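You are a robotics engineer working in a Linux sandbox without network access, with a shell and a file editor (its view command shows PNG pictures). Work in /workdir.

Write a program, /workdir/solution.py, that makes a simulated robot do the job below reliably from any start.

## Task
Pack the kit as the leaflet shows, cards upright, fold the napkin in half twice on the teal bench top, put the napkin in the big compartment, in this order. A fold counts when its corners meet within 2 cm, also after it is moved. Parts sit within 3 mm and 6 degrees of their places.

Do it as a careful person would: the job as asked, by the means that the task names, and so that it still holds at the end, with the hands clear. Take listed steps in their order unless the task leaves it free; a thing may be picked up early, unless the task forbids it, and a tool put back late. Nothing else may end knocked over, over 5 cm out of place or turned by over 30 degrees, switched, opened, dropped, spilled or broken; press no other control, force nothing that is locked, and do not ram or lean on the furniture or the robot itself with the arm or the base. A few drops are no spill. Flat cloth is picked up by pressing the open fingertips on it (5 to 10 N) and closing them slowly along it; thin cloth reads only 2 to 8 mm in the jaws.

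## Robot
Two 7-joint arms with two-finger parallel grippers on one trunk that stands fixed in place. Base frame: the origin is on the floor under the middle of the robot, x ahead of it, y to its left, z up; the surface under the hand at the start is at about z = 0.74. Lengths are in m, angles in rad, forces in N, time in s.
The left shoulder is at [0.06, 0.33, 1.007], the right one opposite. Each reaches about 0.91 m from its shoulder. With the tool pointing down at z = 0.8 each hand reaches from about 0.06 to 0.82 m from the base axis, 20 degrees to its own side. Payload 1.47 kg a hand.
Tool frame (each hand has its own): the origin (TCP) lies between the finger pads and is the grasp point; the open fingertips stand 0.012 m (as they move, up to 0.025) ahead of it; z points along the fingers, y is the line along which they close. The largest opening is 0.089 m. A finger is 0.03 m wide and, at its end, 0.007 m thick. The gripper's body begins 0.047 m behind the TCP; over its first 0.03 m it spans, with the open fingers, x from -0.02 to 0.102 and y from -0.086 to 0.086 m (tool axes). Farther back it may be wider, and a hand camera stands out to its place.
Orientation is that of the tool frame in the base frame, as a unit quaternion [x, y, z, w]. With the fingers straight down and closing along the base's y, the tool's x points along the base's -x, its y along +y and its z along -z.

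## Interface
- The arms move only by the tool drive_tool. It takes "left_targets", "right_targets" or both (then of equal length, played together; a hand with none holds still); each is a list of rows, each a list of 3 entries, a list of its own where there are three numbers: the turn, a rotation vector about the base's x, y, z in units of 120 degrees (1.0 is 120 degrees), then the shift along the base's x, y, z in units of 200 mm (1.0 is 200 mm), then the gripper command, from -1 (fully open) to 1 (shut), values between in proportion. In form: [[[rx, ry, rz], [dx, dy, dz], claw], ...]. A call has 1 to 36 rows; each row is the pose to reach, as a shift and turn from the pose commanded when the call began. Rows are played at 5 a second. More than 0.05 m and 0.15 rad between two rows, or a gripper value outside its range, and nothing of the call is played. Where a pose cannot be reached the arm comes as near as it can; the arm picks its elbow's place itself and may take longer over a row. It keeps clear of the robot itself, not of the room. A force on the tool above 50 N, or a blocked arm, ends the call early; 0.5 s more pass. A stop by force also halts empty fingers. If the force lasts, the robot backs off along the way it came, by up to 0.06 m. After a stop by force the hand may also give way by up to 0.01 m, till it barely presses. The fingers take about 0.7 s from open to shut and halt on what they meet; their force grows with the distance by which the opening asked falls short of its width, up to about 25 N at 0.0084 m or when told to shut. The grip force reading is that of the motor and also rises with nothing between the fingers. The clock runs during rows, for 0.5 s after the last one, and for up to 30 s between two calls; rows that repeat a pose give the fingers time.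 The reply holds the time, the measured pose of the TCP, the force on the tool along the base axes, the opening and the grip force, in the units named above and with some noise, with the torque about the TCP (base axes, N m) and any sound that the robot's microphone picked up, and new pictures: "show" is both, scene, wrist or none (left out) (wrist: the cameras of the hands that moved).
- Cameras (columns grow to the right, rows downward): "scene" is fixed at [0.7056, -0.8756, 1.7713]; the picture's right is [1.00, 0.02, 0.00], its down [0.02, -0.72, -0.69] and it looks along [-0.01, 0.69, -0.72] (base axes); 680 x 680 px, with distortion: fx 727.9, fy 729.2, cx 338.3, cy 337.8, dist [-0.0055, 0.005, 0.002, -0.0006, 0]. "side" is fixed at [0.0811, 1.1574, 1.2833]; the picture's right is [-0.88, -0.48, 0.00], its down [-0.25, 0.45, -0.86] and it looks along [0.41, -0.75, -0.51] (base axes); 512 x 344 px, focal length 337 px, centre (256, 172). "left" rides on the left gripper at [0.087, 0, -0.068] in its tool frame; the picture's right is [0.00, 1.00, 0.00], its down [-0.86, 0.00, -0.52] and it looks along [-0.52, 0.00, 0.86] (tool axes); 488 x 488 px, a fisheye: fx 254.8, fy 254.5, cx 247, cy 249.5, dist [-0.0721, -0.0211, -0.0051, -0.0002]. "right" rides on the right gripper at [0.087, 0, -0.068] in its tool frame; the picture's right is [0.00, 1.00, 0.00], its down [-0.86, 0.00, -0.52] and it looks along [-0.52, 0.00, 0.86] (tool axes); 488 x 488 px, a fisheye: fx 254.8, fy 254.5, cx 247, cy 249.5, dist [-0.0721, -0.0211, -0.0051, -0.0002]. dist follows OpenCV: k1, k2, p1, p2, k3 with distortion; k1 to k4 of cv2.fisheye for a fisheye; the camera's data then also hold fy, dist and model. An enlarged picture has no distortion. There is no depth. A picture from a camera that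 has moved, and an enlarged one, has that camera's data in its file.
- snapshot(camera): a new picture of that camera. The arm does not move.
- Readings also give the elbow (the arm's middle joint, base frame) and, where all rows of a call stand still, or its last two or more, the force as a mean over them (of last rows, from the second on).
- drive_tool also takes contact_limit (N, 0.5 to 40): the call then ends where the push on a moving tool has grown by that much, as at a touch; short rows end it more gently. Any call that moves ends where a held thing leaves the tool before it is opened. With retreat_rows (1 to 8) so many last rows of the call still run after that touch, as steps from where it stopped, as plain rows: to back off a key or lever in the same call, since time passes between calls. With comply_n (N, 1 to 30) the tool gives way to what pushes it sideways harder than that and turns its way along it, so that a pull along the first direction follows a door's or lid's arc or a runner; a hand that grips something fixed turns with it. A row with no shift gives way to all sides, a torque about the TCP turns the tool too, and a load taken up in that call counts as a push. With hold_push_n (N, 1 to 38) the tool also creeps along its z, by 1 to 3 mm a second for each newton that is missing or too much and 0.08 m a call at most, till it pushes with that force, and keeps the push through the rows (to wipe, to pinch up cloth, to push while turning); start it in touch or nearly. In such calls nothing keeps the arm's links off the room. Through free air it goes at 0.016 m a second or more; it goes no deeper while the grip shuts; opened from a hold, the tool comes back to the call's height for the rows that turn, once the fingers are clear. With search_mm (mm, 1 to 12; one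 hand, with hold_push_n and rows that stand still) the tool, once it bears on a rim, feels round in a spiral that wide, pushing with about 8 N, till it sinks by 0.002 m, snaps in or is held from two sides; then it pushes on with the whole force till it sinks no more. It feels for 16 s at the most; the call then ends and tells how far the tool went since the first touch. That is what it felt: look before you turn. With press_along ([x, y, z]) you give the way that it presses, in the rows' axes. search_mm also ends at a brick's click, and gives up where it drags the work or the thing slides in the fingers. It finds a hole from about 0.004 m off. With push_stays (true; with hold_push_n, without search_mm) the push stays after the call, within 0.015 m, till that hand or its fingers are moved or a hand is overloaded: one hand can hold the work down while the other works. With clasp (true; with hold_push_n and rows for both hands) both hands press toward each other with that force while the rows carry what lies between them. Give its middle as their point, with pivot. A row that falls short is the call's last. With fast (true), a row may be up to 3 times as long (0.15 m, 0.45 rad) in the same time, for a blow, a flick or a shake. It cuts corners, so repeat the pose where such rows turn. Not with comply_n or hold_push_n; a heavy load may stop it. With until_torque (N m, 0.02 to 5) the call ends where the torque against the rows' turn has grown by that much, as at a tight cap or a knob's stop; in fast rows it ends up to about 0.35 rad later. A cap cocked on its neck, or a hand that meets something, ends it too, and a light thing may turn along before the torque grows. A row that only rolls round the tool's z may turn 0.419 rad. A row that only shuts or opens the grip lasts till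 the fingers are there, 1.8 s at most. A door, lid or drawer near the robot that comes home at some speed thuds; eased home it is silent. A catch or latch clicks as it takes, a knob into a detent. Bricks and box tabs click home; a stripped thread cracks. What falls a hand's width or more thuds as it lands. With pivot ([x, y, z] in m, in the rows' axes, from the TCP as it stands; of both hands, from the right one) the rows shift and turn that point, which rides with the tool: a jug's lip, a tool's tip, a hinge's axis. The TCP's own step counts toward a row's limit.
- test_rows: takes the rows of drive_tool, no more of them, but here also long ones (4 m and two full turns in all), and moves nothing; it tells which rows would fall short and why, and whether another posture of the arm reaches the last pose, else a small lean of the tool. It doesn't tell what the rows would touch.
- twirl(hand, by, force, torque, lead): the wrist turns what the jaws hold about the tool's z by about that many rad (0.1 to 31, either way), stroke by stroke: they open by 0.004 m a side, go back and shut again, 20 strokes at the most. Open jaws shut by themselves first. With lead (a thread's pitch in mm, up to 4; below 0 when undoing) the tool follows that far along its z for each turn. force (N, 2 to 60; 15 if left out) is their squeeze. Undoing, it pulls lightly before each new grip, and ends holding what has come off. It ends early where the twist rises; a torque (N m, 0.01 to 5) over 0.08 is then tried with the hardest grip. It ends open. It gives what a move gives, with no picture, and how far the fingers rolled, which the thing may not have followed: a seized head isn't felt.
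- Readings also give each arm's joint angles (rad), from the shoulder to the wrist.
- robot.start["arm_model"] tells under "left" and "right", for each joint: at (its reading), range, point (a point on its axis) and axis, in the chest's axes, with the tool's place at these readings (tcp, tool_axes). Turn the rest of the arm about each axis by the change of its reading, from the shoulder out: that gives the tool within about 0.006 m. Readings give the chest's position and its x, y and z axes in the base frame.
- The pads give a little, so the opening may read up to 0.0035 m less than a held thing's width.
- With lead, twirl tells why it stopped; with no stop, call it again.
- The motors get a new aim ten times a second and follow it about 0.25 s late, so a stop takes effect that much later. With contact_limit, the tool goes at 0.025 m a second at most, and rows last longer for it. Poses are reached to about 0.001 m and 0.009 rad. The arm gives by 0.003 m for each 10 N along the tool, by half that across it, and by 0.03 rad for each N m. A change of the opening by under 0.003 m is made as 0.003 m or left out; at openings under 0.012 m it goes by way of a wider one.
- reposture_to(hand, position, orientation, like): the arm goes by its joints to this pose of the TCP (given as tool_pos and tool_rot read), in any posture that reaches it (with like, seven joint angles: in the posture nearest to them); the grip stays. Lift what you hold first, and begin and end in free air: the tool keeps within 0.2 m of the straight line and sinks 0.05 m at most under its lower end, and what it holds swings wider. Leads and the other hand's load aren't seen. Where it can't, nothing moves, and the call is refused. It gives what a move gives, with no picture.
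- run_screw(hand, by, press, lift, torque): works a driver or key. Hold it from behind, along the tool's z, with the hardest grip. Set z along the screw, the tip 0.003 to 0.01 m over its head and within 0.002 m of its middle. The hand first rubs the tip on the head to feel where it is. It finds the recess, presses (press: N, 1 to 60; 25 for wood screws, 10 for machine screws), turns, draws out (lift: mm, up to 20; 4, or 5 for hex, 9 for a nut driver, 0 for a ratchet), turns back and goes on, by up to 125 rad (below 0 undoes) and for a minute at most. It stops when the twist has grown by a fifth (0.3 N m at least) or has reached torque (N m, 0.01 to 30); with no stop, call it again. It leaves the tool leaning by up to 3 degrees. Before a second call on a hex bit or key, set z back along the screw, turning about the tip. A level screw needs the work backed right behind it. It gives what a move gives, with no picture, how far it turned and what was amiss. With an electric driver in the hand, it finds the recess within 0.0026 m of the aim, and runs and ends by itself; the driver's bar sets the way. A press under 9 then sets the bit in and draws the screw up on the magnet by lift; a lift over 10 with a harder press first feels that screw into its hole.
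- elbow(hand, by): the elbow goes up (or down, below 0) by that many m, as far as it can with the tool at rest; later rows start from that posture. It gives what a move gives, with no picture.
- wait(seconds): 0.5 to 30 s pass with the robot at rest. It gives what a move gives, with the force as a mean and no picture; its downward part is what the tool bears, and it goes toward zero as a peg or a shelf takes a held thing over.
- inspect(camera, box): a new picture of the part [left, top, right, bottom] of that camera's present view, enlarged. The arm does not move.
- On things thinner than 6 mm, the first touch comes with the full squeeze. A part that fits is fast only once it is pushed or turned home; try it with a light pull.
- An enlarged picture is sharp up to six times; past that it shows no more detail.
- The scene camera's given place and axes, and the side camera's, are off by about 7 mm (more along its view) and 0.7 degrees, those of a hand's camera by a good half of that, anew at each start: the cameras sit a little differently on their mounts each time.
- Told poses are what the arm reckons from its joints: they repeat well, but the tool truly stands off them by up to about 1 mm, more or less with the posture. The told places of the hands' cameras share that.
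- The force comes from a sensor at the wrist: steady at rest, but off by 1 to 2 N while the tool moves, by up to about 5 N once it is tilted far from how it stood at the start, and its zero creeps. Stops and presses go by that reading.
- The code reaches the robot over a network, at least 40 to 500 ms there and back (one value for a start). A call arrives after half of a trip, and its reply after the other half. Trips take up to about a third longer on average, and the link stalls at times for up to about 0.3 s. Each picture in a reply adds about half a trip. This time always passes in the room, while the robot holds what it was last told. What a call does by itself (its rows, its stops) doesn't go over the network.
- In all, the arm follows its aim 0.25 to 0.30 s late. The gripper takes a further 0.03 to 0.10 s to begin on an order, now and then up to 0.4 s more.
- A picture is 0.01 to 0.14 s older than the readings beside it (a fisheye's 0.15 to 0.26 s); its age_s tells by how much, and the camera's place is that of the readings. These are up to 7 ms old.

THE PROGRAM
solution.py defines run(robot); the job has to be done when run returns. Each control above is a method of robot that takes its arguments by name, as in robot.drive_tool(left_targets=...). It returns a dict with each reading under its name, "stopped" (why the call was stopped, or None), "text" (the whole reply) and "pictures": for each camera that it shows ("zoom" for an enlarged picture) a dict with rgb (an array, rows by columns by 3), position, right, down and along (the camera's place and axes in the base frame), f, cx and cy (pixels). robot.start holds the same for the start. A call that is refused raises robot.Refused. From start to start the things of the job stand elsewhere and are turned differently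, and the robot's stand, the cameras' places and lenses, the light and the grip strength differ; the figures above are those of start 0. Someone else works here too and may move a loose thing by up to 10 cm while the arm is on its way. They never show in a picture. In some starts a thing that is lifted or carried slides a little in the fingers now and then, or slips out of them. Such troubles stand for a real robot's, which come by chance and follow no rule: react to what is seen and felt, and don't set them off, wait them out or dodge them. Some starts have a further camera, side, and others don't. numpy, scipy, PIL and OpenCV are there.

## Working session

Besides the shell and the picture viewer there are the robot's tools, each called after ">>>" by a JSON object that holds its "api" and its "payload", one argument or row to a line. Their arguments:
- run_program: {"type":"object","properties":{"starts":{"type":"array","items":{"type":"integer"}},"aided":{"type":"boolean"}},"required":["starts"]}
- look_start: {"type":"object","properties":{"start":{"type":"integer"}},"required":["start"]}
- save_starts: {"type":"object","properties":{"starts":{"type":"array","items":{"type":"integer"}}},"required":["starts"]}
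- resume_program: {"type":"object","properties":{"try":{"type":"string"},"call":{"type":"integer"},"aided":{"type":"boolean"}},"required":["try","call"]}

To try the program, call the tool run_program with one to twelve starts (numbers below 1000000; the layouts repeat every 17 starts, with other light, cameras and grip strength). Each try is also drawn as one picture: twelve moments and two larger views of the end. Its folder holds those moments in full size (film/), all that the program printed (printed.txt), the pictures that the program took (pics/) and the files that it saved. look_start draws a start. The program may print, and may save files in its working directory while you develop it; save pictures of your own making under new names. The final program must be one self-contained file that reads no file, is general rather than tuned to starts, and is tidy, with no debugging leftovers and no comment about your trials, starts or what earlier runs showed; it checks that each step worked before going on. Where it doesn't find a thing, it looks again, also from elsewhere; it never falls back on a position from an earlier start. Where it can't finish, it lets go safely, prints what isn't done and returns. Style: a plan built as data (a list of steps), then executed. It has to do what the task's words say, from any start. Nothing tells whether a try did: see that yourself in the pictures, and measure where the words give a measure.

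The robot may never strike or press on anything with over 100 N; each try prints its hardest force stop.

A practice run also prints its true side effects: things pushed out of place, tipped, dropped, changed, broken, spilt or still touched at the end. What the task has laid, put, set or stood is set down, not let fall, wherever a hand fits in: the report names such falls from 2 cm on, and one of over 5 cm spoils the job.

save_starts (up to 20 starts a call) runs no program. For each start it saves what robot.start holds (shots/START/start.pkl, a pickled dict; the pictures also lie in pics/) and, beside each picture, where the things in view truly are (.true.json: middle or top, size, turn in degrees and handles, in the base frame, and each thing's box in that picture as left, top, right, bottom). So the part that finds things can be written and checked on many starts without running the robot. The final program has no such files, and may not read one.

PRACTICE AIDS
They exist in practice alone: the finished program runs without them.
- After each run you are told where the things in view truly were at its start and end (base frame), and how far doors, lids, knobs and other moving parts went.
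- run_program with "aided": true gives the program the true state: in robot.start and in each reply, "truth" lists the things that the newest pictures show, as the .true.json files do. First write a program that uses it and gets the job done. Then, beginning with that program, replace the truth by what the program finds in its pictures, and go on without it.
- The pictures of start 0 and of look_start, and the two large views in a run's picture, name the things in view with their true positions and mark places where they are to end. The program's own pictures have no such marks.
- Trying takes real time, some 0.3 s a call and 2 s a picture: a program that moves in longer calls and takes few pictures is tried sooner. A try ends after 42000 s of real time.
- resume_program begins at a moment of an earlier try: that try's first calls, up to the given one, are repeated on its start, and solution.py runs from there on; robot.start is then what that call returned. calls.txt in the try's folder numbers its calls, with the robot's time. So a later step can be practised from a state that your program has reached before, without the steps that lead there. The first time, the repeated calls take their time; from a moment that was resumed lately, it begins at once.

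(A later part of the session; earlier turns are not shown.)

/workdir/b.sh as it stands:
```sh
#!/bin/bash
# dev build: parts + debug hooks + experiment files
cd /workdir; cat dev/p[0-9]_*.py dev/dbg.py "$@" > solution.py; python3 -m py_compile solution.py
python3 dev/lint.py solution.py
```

```bash
cd /workdir && cat runs/089_start84/said.txt | cut -c1-170 | sed -n 96,175p; cat runs/089_start84/printed.txt | head -20
```

```text
 64  box [1.3,0.8,0.2,0.0,0.0,0.3] 0.94 36
 64   true-believed [0.1,1.1,0.7] tilt 0
 64  lower 3 [-0.4] [0.3,0.2]
 64   true-placed [0.3,0.4,0.0] tilt 1
 64  tap True 1.13
 64   true-placed [-0.7,0.4,0.0] tilt 1
 64 == pack the price ticket 518
 64 price ticket right 0.00 3.80 True
 65  pre None [-0.4,-0.3,-0.0] -0.37 1.00
 66  grip -0.0001 [0.4,-0.6,-0.0] 0.98
 67  held True [-0.1,0.0,-0.1] [-0.0,-0.3,0.0] (np.float64(1.0),)
 68  box [-1.5,0.3,0.1,0.0,-0.0,-0.4] 1.00 39
 68   true-believed [-0.6,0.3,-0.3] tilt 0
 68  lower 0 [7.9,-0.1] [0.6,-0.2]
 69   true-placed [0.6,0.3,0.0] tilt 0
 69  tap True 1.08
 69   true-placed [0.6,0.3,0.0] tilt 0
 69 == find the napkin 568
 71 seen open [[451,359],[478,54],[784,75],[756,389]]
 71 == fold the napkin once 583
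 72  lies 0 0
 72  stroke None [(0.0019, 27.7, 6.8), (0.0049, 3.8, 7.9)] 4
 72 pinch [('left', 0.0019, 27.6), ('right', 0.0019, 27.8)]
 72 taut 0.28 2.80
 72 hang STRIP lower-top A [-6,4] B [-6,0]
 72 laid STRIP lower-top A [-6,-1] B [-8,-6]
 74 seen STRIP lower-top A [-6,0] B [-8,-6]
 74 excess [7.2,0.5,0.0,-0.2]
 74 == fold the napkin again 646
 75  lies 0 0
 75  stroke None [(0.0152, 1.5, 11.7), (0.0148, 2.3, 11.5)] 5
 75 pinch [('left', 0.0148, 0.2), ('right', 0.0144, 1.9)]
 76   ends [132.5,125.5]
 77   ends [135.5,139.5]
 77  centre [-0.8,0.6]
 77  stroke None [(0.016, 2.5, 11.3), (0.0163, 1.4, 11.1)] 4
 77 pinch [('left', 0.0152, 0.4), ('right', 0.016, 0.0)]
 78   ends [118.5,115.5]
 79   ends [138.5,134.0]
 79  centre [-2.8,-3.6]
 80   ends [122.0,113.0]
 81   ends [134.5,138.0]
 81  centre [0.2,0.3]
 81  stroke None [(0.0057, 18.2, 11.0), (0.0076, 4.8, 11.0)] 4
 81 pinch [('left', 0.0057, 17.2), ('right', 0.003, 24.1)]
 82   ends [106.0,98.0]
 83   ends [124.5,117.5]
 83  final [-0.3,-4.9]
 84   ends [106.0,98.0]
 85   ends [124.5,117.5]
 85 pinched SQUARE along [8,-180,-182] across [-2,-5,-4] MAX 191 0.35 692
 85 hang SQUARE along [12,17,18] across [-4,-5,-3] MAX 22 0.08 697
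 85 laid SQUARE along [8,11,9] across [-2,-3,0] MAX 12 0.21 701
 87 seen SQUARE along [8,10,8] across [-4,-5,-2] MAX 12 0.25 722
 87 == tighten the second fold 722
 87 short 9.56
 88  lies 0 0
 88  stroke None [(0.0004, 28.1, 5.5)] 4
 88 pinch [('left', 0.0004, 27.1)]
 88  stroke None [(0.0019, 27.4, 7.2)] 4
 88 pinch [('left', 0.0019, 28.0)]
 88  stroke None [(0.0296, 0.1, 2.5)] 4
 90 seen SQUARE along [8,10,7] across [-2,-4,-1] MAX 11 0.25 758
 90 excess [2.0,-15.8,3.1,-1.6]
 90 == put the napkin in the big compartment 758
 91  lies 0 0
 91  stroke None [(0.0182, 2.6, 12.6), (0.0182, 1.9, 13.0)] 5
 91 pinch [('left', 0.0175, 1.1), ('right', 0.0175, 0.1)]
 91 gathered SQUARE along [7,9,7] across [-3,-4,-2] MAX 11 0.15 784
 91  stroke None [(0.0061, 12.7, 7.9), (0.0106, 25.2, 7.0)] 5
 91 pinch [('left', 0.0061, 13.3), ('right', 0.0103, 25.6)]
 91 pinched SQUARE along [11,12,9] across [-1,-2,0] MAX 12 0.10 795
 91 leg SQUARE along [0,-5,-11] across [-6,-5,-2] MAX 21 0.05 801
 91 leg SQUARE along [14,13,13] across [-5,-5,-3] MAX 15 0.11 804
 91  stroke None [(0.0847, 0.3, 2.6), (0.0847, 0.7, 2.4)] 5
 91 spread SQUARE along [12,11,10] across [-5,-5,-2] MAX 13 0.21 810
 91 drawn SQUARE along [11,11,10] across [-5,-5,-3] MAX 12 0.20 813
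 93 seen SQUARE along [11,10,9] across [-5,-5,-3] MAX 12 0.24 830
 95 stowed SQUARE along [11,10,9] across [-5,-5,-3] MAX 12 0.24 830
 95 sides [144.0,139.7,159.6,153.2]
```

```bash
cd /workdir && grep -n "box \|== pack\|lower\|tap \| pre " runs/089_start83/said.txt | cut -c1-120 | sed -n 1,70p
```

```text
10: 18 == pack the divider 96
12: 20  pre None [-0.1,1.9,0.0] -0.52 0.85
14: 21  box [-0.4,0.3,0.5,-0.0,-0.1,3.0] 0.81 243
16: 21  lower 2 [28.8,20.1,13.1,-1.4] [-0.4,0.4]
18: 21  tap True 2.00
20: 21 == pack the garlic bulb 166
22: 22  pre None [0.7,-4.9,0.0] -0.0000 0.74
25: 25  box [0.8,-2.5,-0.9,-0.0,-0.0,-14.3] 0.94 154
27: 25  lower 0 [-0.4] [0.2,0.2]
29: 26 == pack the salt pot 214
32: 27  pre None [-0.5,-1.7,0.0] -0.0000 0.81
35: 30  box [0.6,-0.1,1.4,-0.0,-0.1,6.9] 0.84 141
37: 30  lower 1 [0.2] [0.8,0.8]
39: 31 == pack the vinegar bottle 264
41: 32  pre None [-0.3,-2.7,0.0] -0.0000 0.85
44: 35  box [0.3,-0.8,0.1,-0.0,-0.1,-2.6] 0.84 150
46: 35  lower 2 [-0.2] [1.3,-0.2]
48: 36 == pack the tamper 302
50: 37  pre None [-0.2,-1.6,0.0] -0.0000 0.82
53: 40  box [-0.3,-0.5,0.0,0.0,-0.0,1.1] 0.94 108
55: 40  lower 0 [13.9,2.7,-0.4] [1.0,-0.6]
57: 41 == pack the dill jar 344
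59: 42  pre None [-0.4,3.1,0.0] -0.0000 0.94
62: 45  box [2.0,2.2,2.6,-0.0,-0.0,-9.3] 0.68 77
64: 45  lower 0 [16.6,8.4,1.0] [0.2,1.4]
66: 46 == pack the mustard jar 380
69: 47  pre None [2.6,-0.7,0.0] -0.0000 0.96
72: 50  box [-0.6,-0.9,0.0,0.0,-0.0,0.6] 0.98 140
74: 50  lower 0 [0.1] [0.1,-0.8]
76: 51 == pack the chilli jar 433
78: 52  pre None [0.1,-0.7,0.0] -0.0000 0.94
81: 55  box [0.2,0.5,0.2,0.0,-0.0,-0.7] 0.99 91
83: 55  lower 0 [-0.1] [0.4,0.3]
85: 56 == pack the peppercorn jar 468
87: 57  pre None [-1.0,-0.8,0.0] -0.0000 0.91
90: 60  box [1.0,-1.5,1.3,-0.0,-0.0,3.9] 0.83 64
92: 60  lower 1 [14.3,2.5,-0.1] [0.4,0.0]
94: 61 == pack the gift card 516
96: 63  pre None [-1.0,-3.5,-0.0] 1.83 0.81
98: 64  box [1.0,1.1,0.0,-0.0,-0.0,0.6] 0.92 38
100: 64  lower 3 [8.8,1.4,-1.3] [0.5,0.7]
102: 64  tap True 1.70
104: 64 == pack the price ticket 570
106: 65  pre None [-0.8,2.5,-0.0] -4.66 0.78
109: 68  box [-1.1,-0.5,0.1,-0.0,0.0,-2.2] 0.95 44
111: 68  lower 3 [-1.3] [0.4,-0.3]
113: 69  tap True 2.50
124: 75 hang STRIP lower-top A [-5,3] B [-8,-1]
125: 75 laid STRIP lower-top A [-4,-1] B [-4,1]
126: 77 seen STRIP lower-top A [-3,-2] B [-4,0]
```

```bash
cd /workdir && head -20 runs/089_start83/said.txt | cut -c1-170; grep -h " cal " runs/08[5-9]*/said.txt | awk '{print $NF}' | sort | uniq -c | head -30; sed -n '/^7[0-9] /p;/^8[0-9] /p' runs/089_start84/calls.txt | head -3; awk '{d=$2-p; p=$2; if (d>6) print $0, d}' runs/089_start84/calls.txt | head -20
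```

```text
  0 == raise the arms 0
  0 == calibrate the left camera 7
  7 left cal [-0.1,-3.7,4.0,11.1,-0.9,5.7] 0.89
  7 fix [[-0.063, -3.669, 4.017, 11.141, -0.925, 5.682], [0.0, 0.0, 0.0, 0.0, 0.0, 0.0]] [0.6154, -0.0593, 0.74] -0.0093
  7 == calibrate the right camera 35
 14 right cal [-0.3,1.0,1.8,-4.4,-1.2,1.5] 0.82
 14 fix [[-0.063, -3.669, 4.017, 11.141, -0.925, 5.682], [-0.278, 1.018, 1.85, -4.353, -1.248, 1.504]] [0.6165, -0.0602, 0.74] -0.0055
 14 == find the parts 71
 18 survey []
 18 == pack the divider 96
 18 divider right 10.00 2.18 True
 20  pre None [-0.1,1.9,0.0] -0.52 0.85
 20  grip 0.0001 [0.0,0.1,-0.0] True
 21  box [-0.4,0.3,0.5,-0.0,-0.1,3.0] 0.81 243
 21   true-believed [0.3,-0.8,1.5] tilt 1
 21  lower 2 [28.8,20.1,13.1,-1.4] [-0.4,0.4]
 21   true-placed [1.4,-2.9,0.0] tilt 0
 21  tap True 2.00
 21   true-placed [1.4,-2.9,0.0] tilt 0
 21 == pack the garlic bulb 166
      1 0.70
      1 0.78
      1 0.80
      2 0.82
      1 0.85
      2 0.87
      3 0.89
      5 0.92
      4 0.93
      6 0.94
      7 0.95
      3 0.96
      5 0.97
      3 0.98
      2 0.99
70 108.6 s drive_tool
71 109.4 s drive_tool
72 110.8 s drive_tool
70 108.6 s drive_tool 17.5
```

```bash
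cd /workdir && grep -l "slipped" runs/*/printed.txt | head -30; cat dev/lib.py dev/show.py; cat r.sh dev/mkresume.py
```

```text
runs/038_start15/printed.txt
runs/053_start21/printed.txt
runs/089_start85/printed.txt
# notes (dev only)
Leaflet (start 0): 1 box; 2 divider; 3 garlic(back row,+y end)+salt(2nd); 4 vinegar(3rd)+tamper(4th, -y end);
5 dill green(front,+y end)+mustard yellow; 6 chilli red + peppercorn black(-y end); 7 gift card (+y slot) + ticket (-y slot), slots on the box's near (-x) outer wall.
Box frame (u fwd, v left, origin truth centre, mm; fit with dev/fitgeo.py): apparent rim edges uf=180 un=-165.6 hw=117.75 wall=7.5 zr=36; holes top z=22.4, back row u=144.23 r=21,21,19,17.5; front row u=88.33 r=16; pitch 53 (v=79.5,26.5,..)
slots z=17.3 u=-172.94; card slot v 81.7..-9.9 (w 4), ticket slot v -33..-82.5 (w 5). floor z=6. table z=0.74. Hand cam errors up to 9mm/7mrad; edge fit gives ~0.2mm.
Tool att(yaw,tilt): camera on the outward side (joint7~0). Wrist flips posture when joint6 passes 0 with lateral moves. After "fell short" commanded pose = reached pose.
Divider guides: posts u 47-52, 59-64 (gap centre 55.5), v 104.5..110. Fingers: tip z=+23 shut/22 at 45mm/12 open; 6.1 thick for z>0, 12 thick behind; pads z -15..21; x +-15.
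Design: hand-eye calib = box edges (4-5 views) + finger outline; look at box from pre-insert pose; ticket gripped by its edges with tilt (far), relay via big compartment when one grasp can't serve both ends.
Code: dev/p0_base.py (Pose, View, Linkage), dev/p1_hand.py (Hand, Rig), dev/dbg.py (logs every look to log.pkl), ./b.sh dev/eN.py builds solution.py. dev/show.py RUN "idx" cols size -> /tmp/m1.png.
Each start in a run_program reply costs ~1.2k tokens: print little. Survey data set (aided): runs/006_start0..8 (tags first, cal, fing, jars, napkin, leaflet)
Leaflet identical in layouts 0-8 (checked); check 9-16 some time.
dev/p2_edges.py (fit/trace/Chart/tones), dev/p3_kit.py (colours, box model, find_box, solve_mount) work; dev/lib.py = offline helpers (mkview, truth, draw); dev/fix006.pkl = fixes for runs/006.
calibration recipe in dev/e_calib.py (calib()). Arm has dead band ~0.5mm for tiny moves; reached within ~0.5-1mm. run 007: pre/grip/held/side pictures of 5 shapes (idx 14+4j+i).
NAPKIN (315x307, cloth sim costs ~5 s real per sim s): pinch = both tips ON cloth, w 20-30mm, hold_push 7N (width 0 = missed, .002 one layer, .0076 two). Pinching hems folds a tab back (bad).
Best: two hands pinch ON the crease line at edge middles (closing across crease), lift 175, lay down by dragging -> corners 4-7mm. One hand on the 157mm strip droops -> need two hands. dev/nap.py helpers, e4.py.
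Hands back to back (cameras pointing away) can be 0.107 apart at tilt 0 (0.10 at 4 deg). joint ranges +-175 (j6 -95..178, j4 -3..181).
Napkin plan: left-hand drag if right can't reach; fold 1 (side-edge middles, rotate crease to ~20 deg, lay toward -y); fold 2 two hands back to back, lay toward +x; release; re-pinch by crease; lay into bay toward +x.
dev/p7_napkin.py (Cloth, find_cloth) good; dev/p8_fold.py (drag + fold 1 work, run 015). Build: ./b.sh dev/cal.py dev/e6.py. Pinch must close ALONG a free edge. Fold 2 pinch (w40, 7.5N) took only the top layer (width .0026).
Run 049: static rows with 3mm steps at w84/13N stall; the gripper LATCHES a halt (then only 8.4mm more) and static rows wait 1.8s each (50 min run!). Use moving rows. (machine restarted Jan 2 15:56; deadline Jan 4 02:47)
Run 050: fold-2 w=84 latches weak (right 7-8mm, 10-16N); going back to w=54.
Run 051: fold 2 w54 new geometry OK (18mm; let_go shifted top half 13mm); rear-finger undo moved only top layer (26mm). Resume 051_start6 call 133 = square facing the wall. Trying pin tails + move front finger.
Run 052: stow with pinned tails + FRONT finger undo (land at y=+22) works: 14mm, flat.
NEW BUILD: ./b.sh dev/pk.py dev/full.py (whole job; p9_job.py = final plan/run; say/probe/peek lines are dev only). Troubles depend on the start NUMBER, not the layout (21: chilli slips).
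Run 054: pinch apex is NODE-LOCKED (OFF1=5 jumped 13mm) -> OFF1=0. Shear -5 is intrinsic. Stow adds +0..9 to bottom half => lay fold 2 AWAY from robot (A leading, c1 on top). Steep lay tucked the bottom hem. Cards lean after release/tap -> straighten().
Run 055: fold 2 away from robot reachable (W high+low). w54 pinch jams when >2mm off the TOP layer's middle; cumulative shifts -> node jump. delta (inner slip 8-10) absent for wide pinches (w86). Stow flap tucks under (start 34) -> try roll.
Resume build: ./r.sh "RS, STEPS = 38, ['fold_second']" (after mkresume.py 38); resume 055_start38 call 68
import sys, glob, pickle, time, json
sys.path.insert(0, '/workdir/dev')
from show import *
for _f in sorted(glob.glob('/workdir/dev/p[0-9]_*.py')): exec(compile(open(_f).read(), _f, 'exec'))
np.set_printoptions(precision=2, suppress=True, linewidth=170)
def mkview(l, fix=None):
    R = l['told'][1]
    v = View(dict(rgb=l['rgb'], position=l['told'][0], right=R[:, 0], down=R[:, 1], along=R[:, 2], f=l['f'][0], fy=l['f'][1], cx=l['c'][0] + .5, cy=l['c'][1] + .5, model=l['model'], dist=l['k']), None, Pose(*l['tcp']), l['width'])
    v.eye = v.told.nudged(l['fix'] if fix is None else fix); v.l = l
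    return v
def truth(start, cam='scene'):
    T = {}
    for f in glob.glob(f'/workdir/shots/{start % 17}/pics/*.true.json'):
        T.update({t['name']: t for t in json.load(open(f))['things']})
    return T
def tbox(T): return upright([*T['gift box']['centre'][:2], BENCH], rad(T['gift box']['yaw'] + 90))
def draw(view, rows, eye, mask=None, reach=0.001, k=2):
    im = cv2.resize(view.rgb, None, fx=k, fy=k, interpolation=cv2.INTER_CUBIC)
    mask = np.zeros(view.rgb.shape[:2], np.uint8) if mask is None else mask
    m = cv2.resize(mask, None, fx=k, fy=k); im[(m > 0) & (cv2.erode(m, np.ones((3, 3))) == 0)] = (0, 255, 255)
    P, px, n, w, sc = trace(view, rows, eye, mask, reach)
    for p in view.project(P, eye): cv2.circle(im, tuple(np.round((p + .5) * k - .5).astype(int)), 2, (0, 255, 0), -1)
    for p in px[w > 0.2]: cv2.circle(im, tuple(np.round((p + .5) * k - .5).astype(int)), 1, (255, 0, 0), -1)
    return im
TN={'divider':'box divider','garlic bulb':'garlic bulb','salt pot':'salt pot','vinegar bottle':'vinegar bottle','tamper':'wooden tamper','dill jar':'dill seed jar','mustard jar':'mustard seed jar','chilli jar':'chilli flake jar','peppercorn jar':'peppercorn jar','gift card':'gift card','price ticket':'kit price ticket'}
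import sys, pickle, glob, cv2, numpy as np
def last_run(k=-1): return sorted(glob.glob('/workdir/runs/*'))[k]
def load(run=None):
    run = run or last_run()
    if not str(run).startswith('/'): run = '/workdir/runs/' + run if '_' in str(run) else glob.glob('/workdir/runs/%03d_*' % int(run))[0]
    return [l for f in sorted(glob.glob(run + '/log*.pkl')) for l in pickle.load(open(f, 'rb'))]
def mont(ims, cols, out='/tmp/m1.png', size=488, labels=None):
    rows = (len(ims) + cols - 1) // cols
    M = np.zeros((rows * size, cols * size, 3), np.uint8)
    for k, i in enumerate(ims):
        if i.ndim == 2: i = np.dstack([i] * 3)
        s = size / max(i.shape[:2]); i = cv2.resize(np.ascontiguousarray(i.astype(np.uint8)), None, fx=s, fy=s, interpolation=cv2.INTER_AREA if s < 1 else cv2.INTER_CUBIC)[:size, :size].copy()
        if labels: cv2.putText(i, str(labels[k]), (4, 16), 0, 0.55, (255, 0, 255), 2)
        M[k // cols * size:k // cols * size + i.shape[0], k % cols * size:k % cols * size + i.shape[1]] = i
    cv2.imwrite(out, M[..., ::-1])
if __name__ == '__main__':
    L = load(sys.argv[1] if len(sys.argv) > 1 and sys.argv[1] != '-' else None)
    idx = eval(sys.argv[2]) if len(sys.argv) > 2 else range(len(L))
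    idx = [i for i in idx if i < len(L)]
    cols = int(sys.argv[3]) if len(sys.argv) > 3 else 4
    size = int(sys.argv[4]) if len(sys.argv) > 4 else 488
    mont([L[i]['rgb'] for i in idx], cols, size=size, labels=[f"{i} {L[i]['tag']}" for i in idx])
#!/bin/bash
# resume build: parameters as arguments (python lines)
cd /workdir; printf '%s\n' "" "$@" > dev/x.py; ./b.sh dev/pk.py dev/full.py dev/res.py dev/nx.py dev/ex1.py dev/x.py
# writes dev/res.py: what a resumed dev run needs from the start reply (arm model, camera data), and the calibration of that try
import sys, pickle, numpy as np, glob, re
def plain(x):
    if isinstance(x, dict): return {k: plain(v) for k, v in x.items() if k not in ('rgb', 'text')}
    return x.tolist() if isinstance(x, np.ndarray) else x
S, F = {}, {}
for run in sys.argv[1:]:
    n = int(run.split('start')[1]); s = plain(pickle.load(open(f'/workdir/shots/{n}/start.pkl', 'rb')))
    s['pictures'] = {k: dict(s['pictures'][k], rgb=None) for k in ('left', 'right')}; S[n] = s
    line = [l for l in open(f'/workdir/runs/{run}/said.txt') if ' fix [' in l][-1].split('fix ')[1]
    F[n] = eval(re.sub(r'\] (?=[\[\-\d])', '], ', line))
open('/workdir/dev/res.py', 'w').write(f'''
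STARTS0 = {S!r}
FIXES = {F!r}
def resumed(robot):
    now = dict(robot.start); robot.start = STARTS0[RS]; rig = Rig(robot); rig.note(now); packer = Packer(rig)
    fixes, box, yaw = FIXES[RS]; packer.box = upright(box, yaw)
    for h, fix in zip(rig.hands, fixes):
        h.fix = np.array(fix) / 1000; h.lens.rgb = np.zeros((488, 488, 3), np.uint8); h.claw = claw_for(h.width) if h.width > 0.012 else 1.0
    return rig, packer
''')
```

```bash
cd /workdir && ls runs/033_start2 runs/033_start3 runs/033_start10 runs/038_start15 runs/053_start21 | head -60; tail -12 runs/038_start15/said.txt; tail -8 runs/053_start21/printed.txt; grep -n -B8 TROUBLE runs/053_start21/said.txt | head -20;  grep -n -B6 TROUBLE runs/089_start85/said.txt | head -20
```

```text
runs/033_start10:
calls.txt
film.png
log.pkl
printed.txt
said.txt
solution.py

runs/033_start2:
calls.txt
film.png
printed.txt
said.txt
solution.py

runs/033_start3:
calls.txt
film.png
printed.txt
said.txt
solution.py

runs/038_start15:
calls.txt
film.png
log.pkl
printed.txt
said.txt
solution.py

runs/053_start21:
calls.txt
film.png
printed.txt
said.txt
solution.py
 35  sits [0.7,-0.6,0.0] 0.76
 35 tamper right 5.00 12.60 True
 36  pre None [-0.3,-0.5,0.0] -0.0000 0.89
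 37  grip -0.0003 [-0.2,0.1,-0.3] 0.93
 38  held True [-0.0,0.0,0.2] [0.6,-0.0,0.0] (np.float64(0.93),)
 39  box [0.1,-0.3,-0.4,0.0,-0.0,0.8] 0.99 108
 39   true-believed [1.1,0.1,0.7] tilt 5
 39  lower 0 [-0.3] [0.5,-0.0]
 40  sits [0.1,-0.0,0.0] 0.88
 40 dill jar right 45.00 3.47 True
 41  pre None [0.1,0.0,0.0] -0.0000 1.00
 42  grip -0.0004 [0.1,0.6,-0.1] 1.00
TROUBLE pack the chilli jar the chilli jar slipped out of the fingers
TROUBLE fold the napkin once the napkin does not stay where it is

69- 50  box [0.8,-0.0,0.6,0.0,-0.0,1.2] 0.97 108
70- 50   true-believed [0.3,-0.0,0.7] tilt 0
71- 50  lower 0 [-0.5] [0.5,-0.7]
72- 51  sits [0.4,-1.1,0.0] 0.90
73- 51 == pack the chilli jar 454
74- 51 chilli jar right 45.00 4.63 True
75- 52  pre None [0.2,0.3,0.0] -0.0000 1.00
76- 53  grip -0.0004 [0.1,-0.4,-0.2] 1.00
77: 53 TROUBLE the chilli jar slipped out of the fingers
--
81- 57  lies 118 0
82- 59 seen open [[405,349],[414,43],[721,45],[712,360]]
83- 60  lies 98 0
84- 62 seen open [[405,349],[414,43],[721,45],[712,360]]
85- 63  lies 107 0
86- 65 seen open [[405,349],[414,43],[721,45],[712,360]]
87- 66  lies 101 0
88- 68 seen open [[405,349],[414,43],[721,45],[712,360]]
89: 68 TROUBLE the napkin does not stay where it is
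52- 38 == pack the tamper 366
53- 38 tamper left 45.00 3.09 True
54- 38  UNWIND right True [73.0,-6.0,-66.0,120.0,-7.0,43.0,12.0] [5.0,-3.0,-1.0,120.0,2.0,42.0,6.0]
55- 38  UNWIND left True [-8.0,-18.0,63.0,136.0,-21.0,12.0,49.0] [43.0,-8.0,13.0,133.0,-54.0,21.0,72.0]
56- 39  pre None [-1.2,-0.7,-0.0] 0.0000 0.75
57- 40  grip 0.0001 [0.2,-0.2,-0.1] 1.00
58: 40 TROUBLE the tamper slipped out of the fingers
```

View /workdir/start0/pics/000_scene.png

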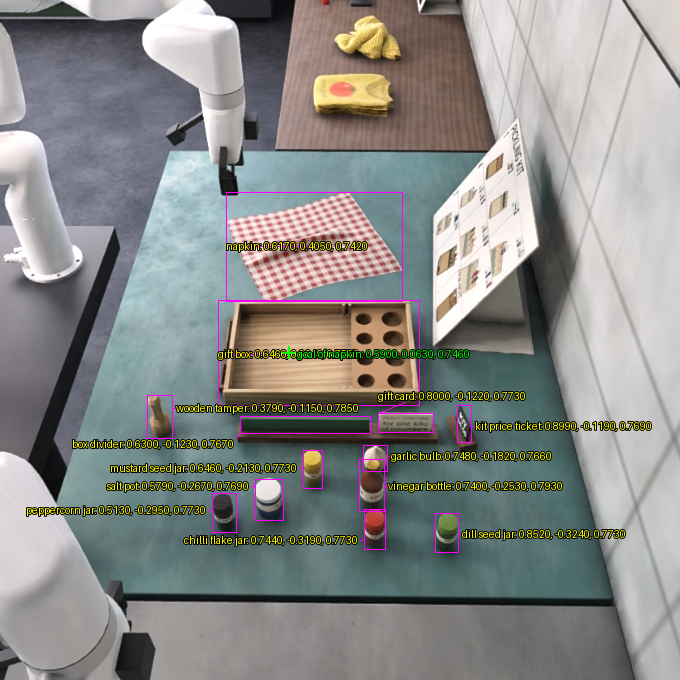

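```bash
cd /workdir && python3 -c "
import cv2
ims=[]
for r in ['033_start3','038_start15','053_start21','033_start2']:
    im=cv2.imread(f'runs/{r}/film.png'); print(im.shape)
    h,w=im.shape[:2]
    ims.append(im[h-w//2:, :w//2])
import numpy as np
ims=[cv2.resize(i,(700,700)) for i in ims]
cv2.imwrite('/tmp/m1.png',np.vstack([np.hstack(ims[:2]),np.hstack(ims[2:])]))
"
```

```text
(1000, 1280, 3)
(1000, 1280, 3)
(1000, 1280, 3)
(1000, 1280, 3)
```

View /tmp/m1.png

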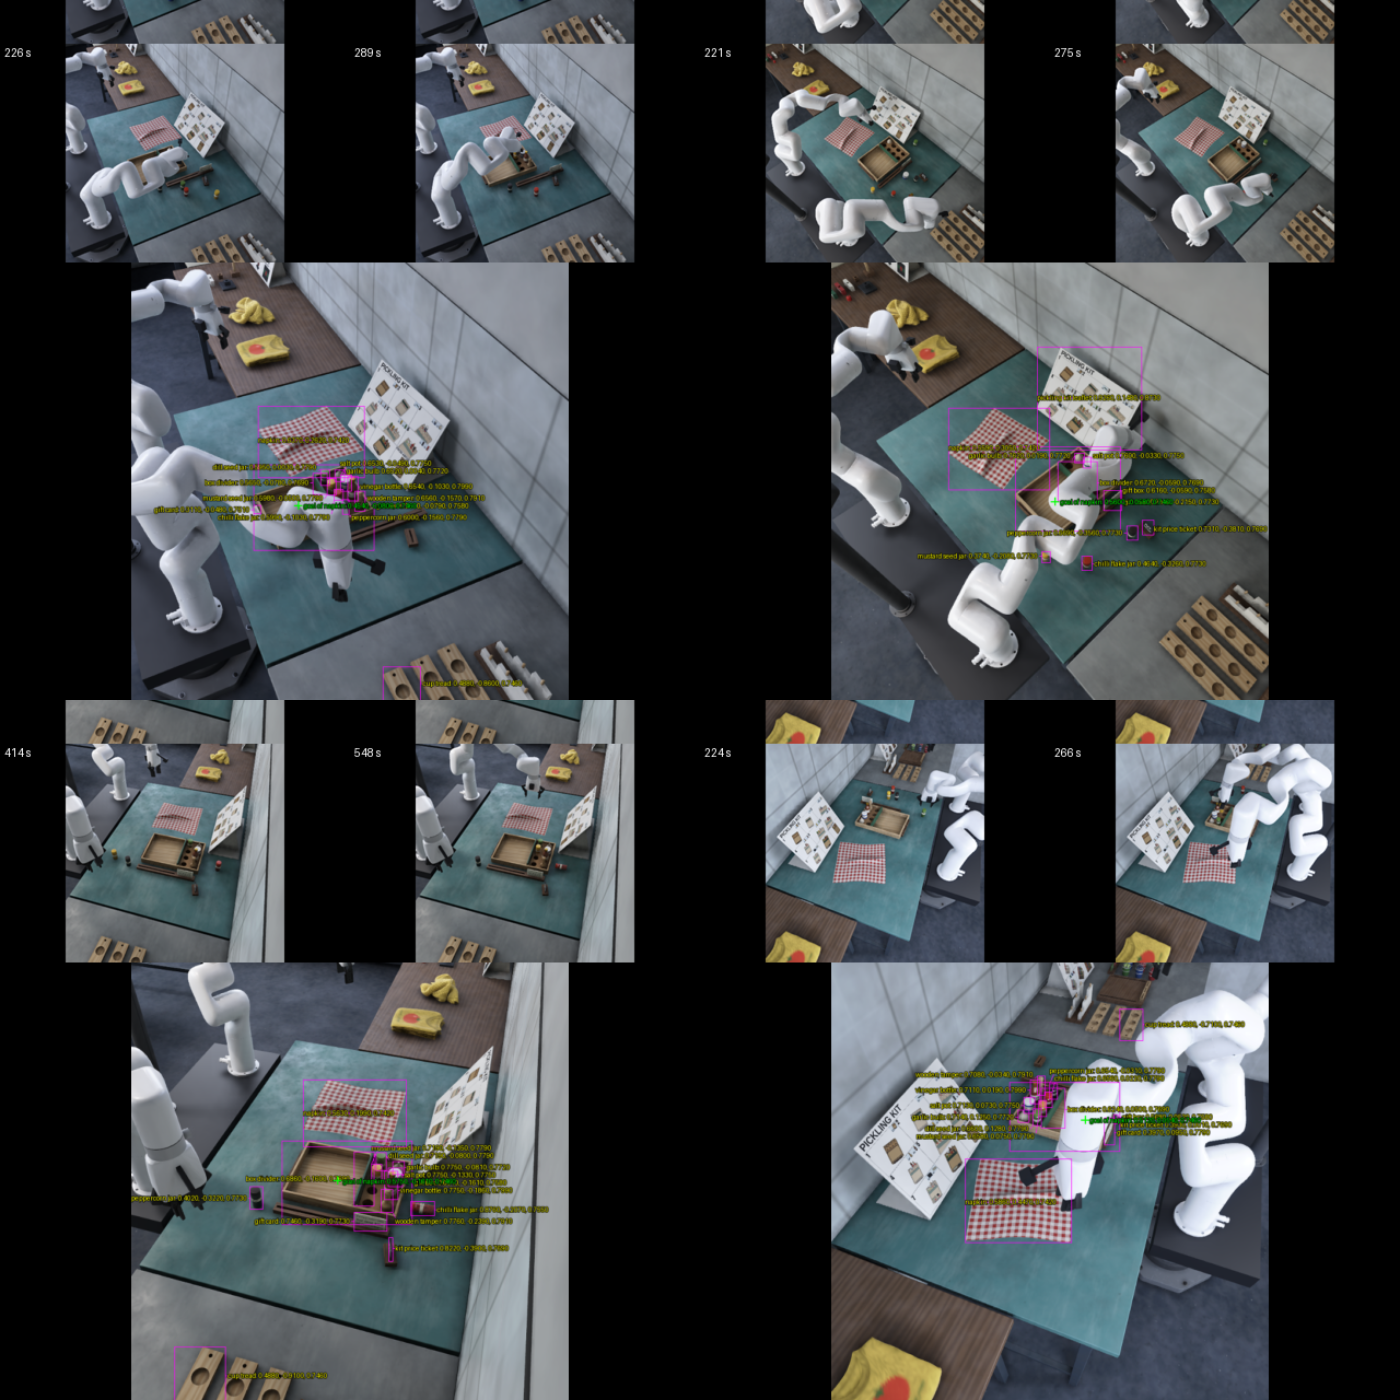

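```bash
cd /workdir && grep -A7 "gift card" runs/033_start3/said.txt | cut -c1-160; echo; grep -A16 "garlic" runs/033_start2/said.txt | head -24 | cut -c1-160; echo; grep -A7 "salt" runs/033_start10/said.txt | cut -c1-160; echo;  grep -A26 "pack the tamper" runs/*_start36/said.txt | cut -c1-160 | head -40
```

```text
 63 gift card right 25.00 1.31 True
 64  pre None [-0.4,-0.5,-0.0] -0.18 0.92
 65  grip -0.0001 [0.4,-0.3,0.1] 0.96
 66  held True [-0.2,0.0,-4.5] [0.1,0.2,0.0] (np.float64(1.0),) -0.0001
 66   true-believed [0.3,0.8,5.1] tilt 0
 67  box [0.5,0.7,0.4,0.0,0.0,0.2] 0.91 47
 67  aim (0, 0) 0 [-0.6,-0.2,71.8] [-3.1,-2.7,1.4]
 67   down 3 [-0.6,-0.0,-3.9] [0.0,0.2,0.8]

 23 garlic bulb left 15.00 2.51 True
 24  pre None [-0.5,-0.7,0.0] 0.00 0.68
 25  grip -0.0010 [0.5,-0.0,-0.2] 0.69
 26  held True [0.0,0.0,0.1] [-0.3,-0.1,-0.1] (np.float64(0.91),) -0.0010
 26   true-believed [0.8,0.3,0.4] tilt 0
 27  box [-1.4,-0.4,-0.5,0.0,-0.0,-1.7] 0.98 114
 27  aim (0, 0) 0 [0.3,-0.3,-0.0] [-0.5,-2.4,6.7]
 27   down 3 [0.2,-0.2,0.1] [0.0,-0.5,-0.7]
 28  sits [-0.4,-0.7,0.0] 0.78
 28 salt pot right 20.00 0.87 True
 29  pre None [0.1,-0.3,0.0] -0.0000 0.95
 30  grip 0.00 [0.2,-0.1,0.1] 0.88
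 31  held True [-0.0,-0.0,0.1] [-0.2,-0.7,-0.1] (np.float64(0.98),) 0.00
 31   true-believed [1.2,-0.8,0.3] tilt 0
 32  box [-0.1,-0.2,0.1,-0.0,-0.0,4.4] 0.87 127
 32  aim (0, 0) 1 [0.3,-0.0,-1.4] [-7.2,0.5,-2.6]
 32   down 3 [0.9,0.0,0.0] [0.2,-0.3,0.1]

 28 salt pot right 50.00 8.97 True
 29  pre None [-0.3,-0.7,-0.0] 0.0000 1.00
 30  grip 0.00 [0.2,-0.7,-0.1] 1.00
 30  CARRY stopped in row 10 (right hand): the held thing left the tool; the commanded pose is now the measured one
 30   true-believed [31.6,-37.2,-85.5] tilt 0

 36 == pack the tamper 286
 36 tamper right 20.00 0.02 True
 37  pre None [-1.3,0.6,0.0] -0.0000 0.78
 38  grip -0.0003 [-1.9,-0.1,-0.2] 0.78
 39  held True [-0.3,-1.5,10.0] [-0.2,-73.5,-0.1] (np.float64(0.33), 'free', np.float64(0.52))
 40  box [0.2,-0.0,0.5,0.0,-0.0,-1.2] 0.88 99
 40   true-believed [3.3,-1.5,-7.9] tilt 8
 40  lower 0 [33.2,22.6,22.1,22.1,22.1] [-0.3,0.8]
 41  held True [-1.4,-1.5,2.4] [-0.4,-40.8,-0.2] (np.float64(0.47), 'free', np.float64(0.59))
 42  box [-0.5,-0.1,1.1,-0.0,-0.0,1.2] 0.92 87
 42   true-believed [0.8,-1.3,-10.8] tilt 8
 42  lower 1 [24.3,24.4,24.3,24.4,24.5] [0.7,0.4]
 43  held True [4.5,1.1,4.2] [-0.3,24.3,-0.1] (np.float64(0.53), 'free', np.float64(0.68))
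 44  box [-0.2,-0.3,1.1,-0.0,-0.0,0.3] 1.00 81
 44   true-believed [-4.2,-3.1,-14.2] tilt 8
 44  lower 0 [15.8,16.0,15.9,16.0,15.7] [-0.3,-0.2]
 45  held True [2.2,2.6,-8.4] [-0.1,108.4,-0.1] (np.float64(0.51), 'free', np.float64(0.7))
 46  box [-0.0,0.0,1.1,-0.0,-0.0,-0.9] 0.99 80
 46   true-believed [-1.6,-2.4,-6.0] tilt 7
 46  lower 0 [20.8,21.1,21.1,20.6,20.6] [-0.1,0.5]
 47  held True [-12.0,-5.8,1.0] [-0.0,-163.3,-0.0] (np.float64(0.37), 'free', np.float64(0.53))
 48  box [0.3,-0.0,0.9,-0.0,-0.0,-0.7] 0.93 88
 48   true-believed [3.9,-0.7,-5.7] tilt 3
 48  lower 0 [20.0,19.8,20.0,20.1,19.8] [0.5,0.5]
 48 TROUBLE the tamper does not go into its seat
 49 == find the napkin 408
 51 seen open [[391,543],[490,254],[783,348],[680,645]]
```

```bash
cd /workdir && python3 dev/show.py 089_start85 "39,40,41" 3 500; awk '$2>385 && $2<440' runs/089_start85/calls.txt | tr '\n' ';'; echo; grep -hE "^ *[0-9]+ [a-z ]+ (left|right) [0-9.]+ [0-9.]+ (True|False)" runs/*/said.txt | awk '{print $(NF-2)}' | sort -n | uniq -c | tr '\n' ';'; grep -HE "^ *[0-9]+ [a-z ]+ (left|right) (4[05]|5[05]).00 [0-9.]+ (True|False)" runs/*/said.txt | cut -c6-90
```

```text
239 385.7 s drive_tool;240 387.6 s drive_tool;241 389.3 s drive_tool;242 391.2 s drive_tool;243 392.3 s drive_tool;244 394.3 s reposture_to;245 395.6 s drive_tool;246 397.3 s drive_tool;247 397.5 s inspect;248 399.5 s drive_tool;249 402.6 s drive_tool;250 403.9 s drive_tool;251 404.1 s inspect;252 405.6 s drive_tool;253 407.2 s drive_tool;254 409.9 s wait;255 410.1 s snapshot;256 411.2 s drive_tool;257 413.0 s drive_tool;258 414.7 s drive_tool;259 416.4 s drive_tool;260 418.1 s drive_tool;261 419.1 s drive_tool;262 420.8 s drive_tool;263 421.7 s drive_tool;264 423.2 s drive_tool;265 424.1 s drive_tool;266 426.4 s reposture_to;267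 427.5 s drive_tool;268 429.8 s drive_tool;269 432.1 s drive_tool;270 432.3 s snapshot;271 434.1 s drive_tool;272 435.0 s drive_tool;273 436.6 s drive_tool;274 437.7 s drive_tool;275 439.4 s drive_tool;276 439.6 s snapshot;
     10 0.00;     30 5.00;     43 10.00;     90 15.00;      1 15.01;     91 20.00;     57 25.00;      1 25.06;     15 30.00;     29 35.00;     18 40.00;     15 45.00;      2 50.00;032_start4/said.txt: 46 chilli jar right 45.00 4.52 True
033_start0/said.txt: 33 salt pot right 40.00 1.37 True
033_start0/said.txt: 73 price ticket right 45.00 4.77 True
033_start0/said.txt: 78 price ticket right 40.00 4.48 True
033_start0/said.txt: 83 price ticket right 40.00 4.52 True
033_start0/said.txt: 88 price ticket right 45.00 5.11 True
033_start0/said.txt: 93 price ticket right 40.00 4.51 True
033_start10/said.txt: 28 salt pot right 50.00 8.97 True
033_start2/said.txt: 33 vinegar bottle right 40.00 1.37 True
033_start3/said.txt: 38 tamper right 40.00 1.95 True
036_start0/said.txt: 28 salt pot right 40.00 1.37 True
036_start0/said.txt: 38 tamper left 45.00 3.10 True
036_start12/said.txt: 46 mustard jar right 40.00 5.21 True
037_start0/said.txt: 27 salt pot right 40.00 1.36 True
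037_start8/said.txt: 30 vinegar bottle left 40.00 2.27 True
038_start0/said.txt: 27 salt pot right 40.00 1.37 True
038_start0/said.txt: 37 tamper left 45.00 3.10 True
038_start0/said.txt: 64 price ticket right 45.00 4.91 True
038_start15/said.txt: 40 dill jar right 45.00 3.47 True
038_start16/said.txt: 25 salt pot left 40.00 2.50 True
053_start17/said.txt: 28 salt pot right 40.00 1.32 True
053_start17/said.txt: 38 tamper left 45.00 3.09 True
053_start17/said.txt: 66 price ticket right 45.00 4.84 True
053_start21/said.txt: 51 chilli jar right 45.00 4.63 True
054_start34/said.txt: 28 salt pot right 40.00 1.39 True
054_start34/said.txt: 38 tamper left 45.00 3.09 True
054_start34/said.txt: 66 price ticket right 45.00 4.84 True
054_start38/said.txt: 51 chilli jar right 45.00 4.72 True
066_start36/said.txt: 31 vinegar bottle right 40.00 1.24 True
066_start44/said.txt: 26 salt pot right 50.00 9.27 True
089_start83/said.txt: 41 dill jar right 45.00 3.63 True
089_start85/said.txt: 28 salt pot right 40.00 1.36 True
089_start85/said.txt: 38 tamper left 45.00 3.09 True
089_start87/said.txt: 31 vinegar bottle right 40.00 1.20 True
089_start88/said.txt: 36 tamper right 40.00 2.15 True
```

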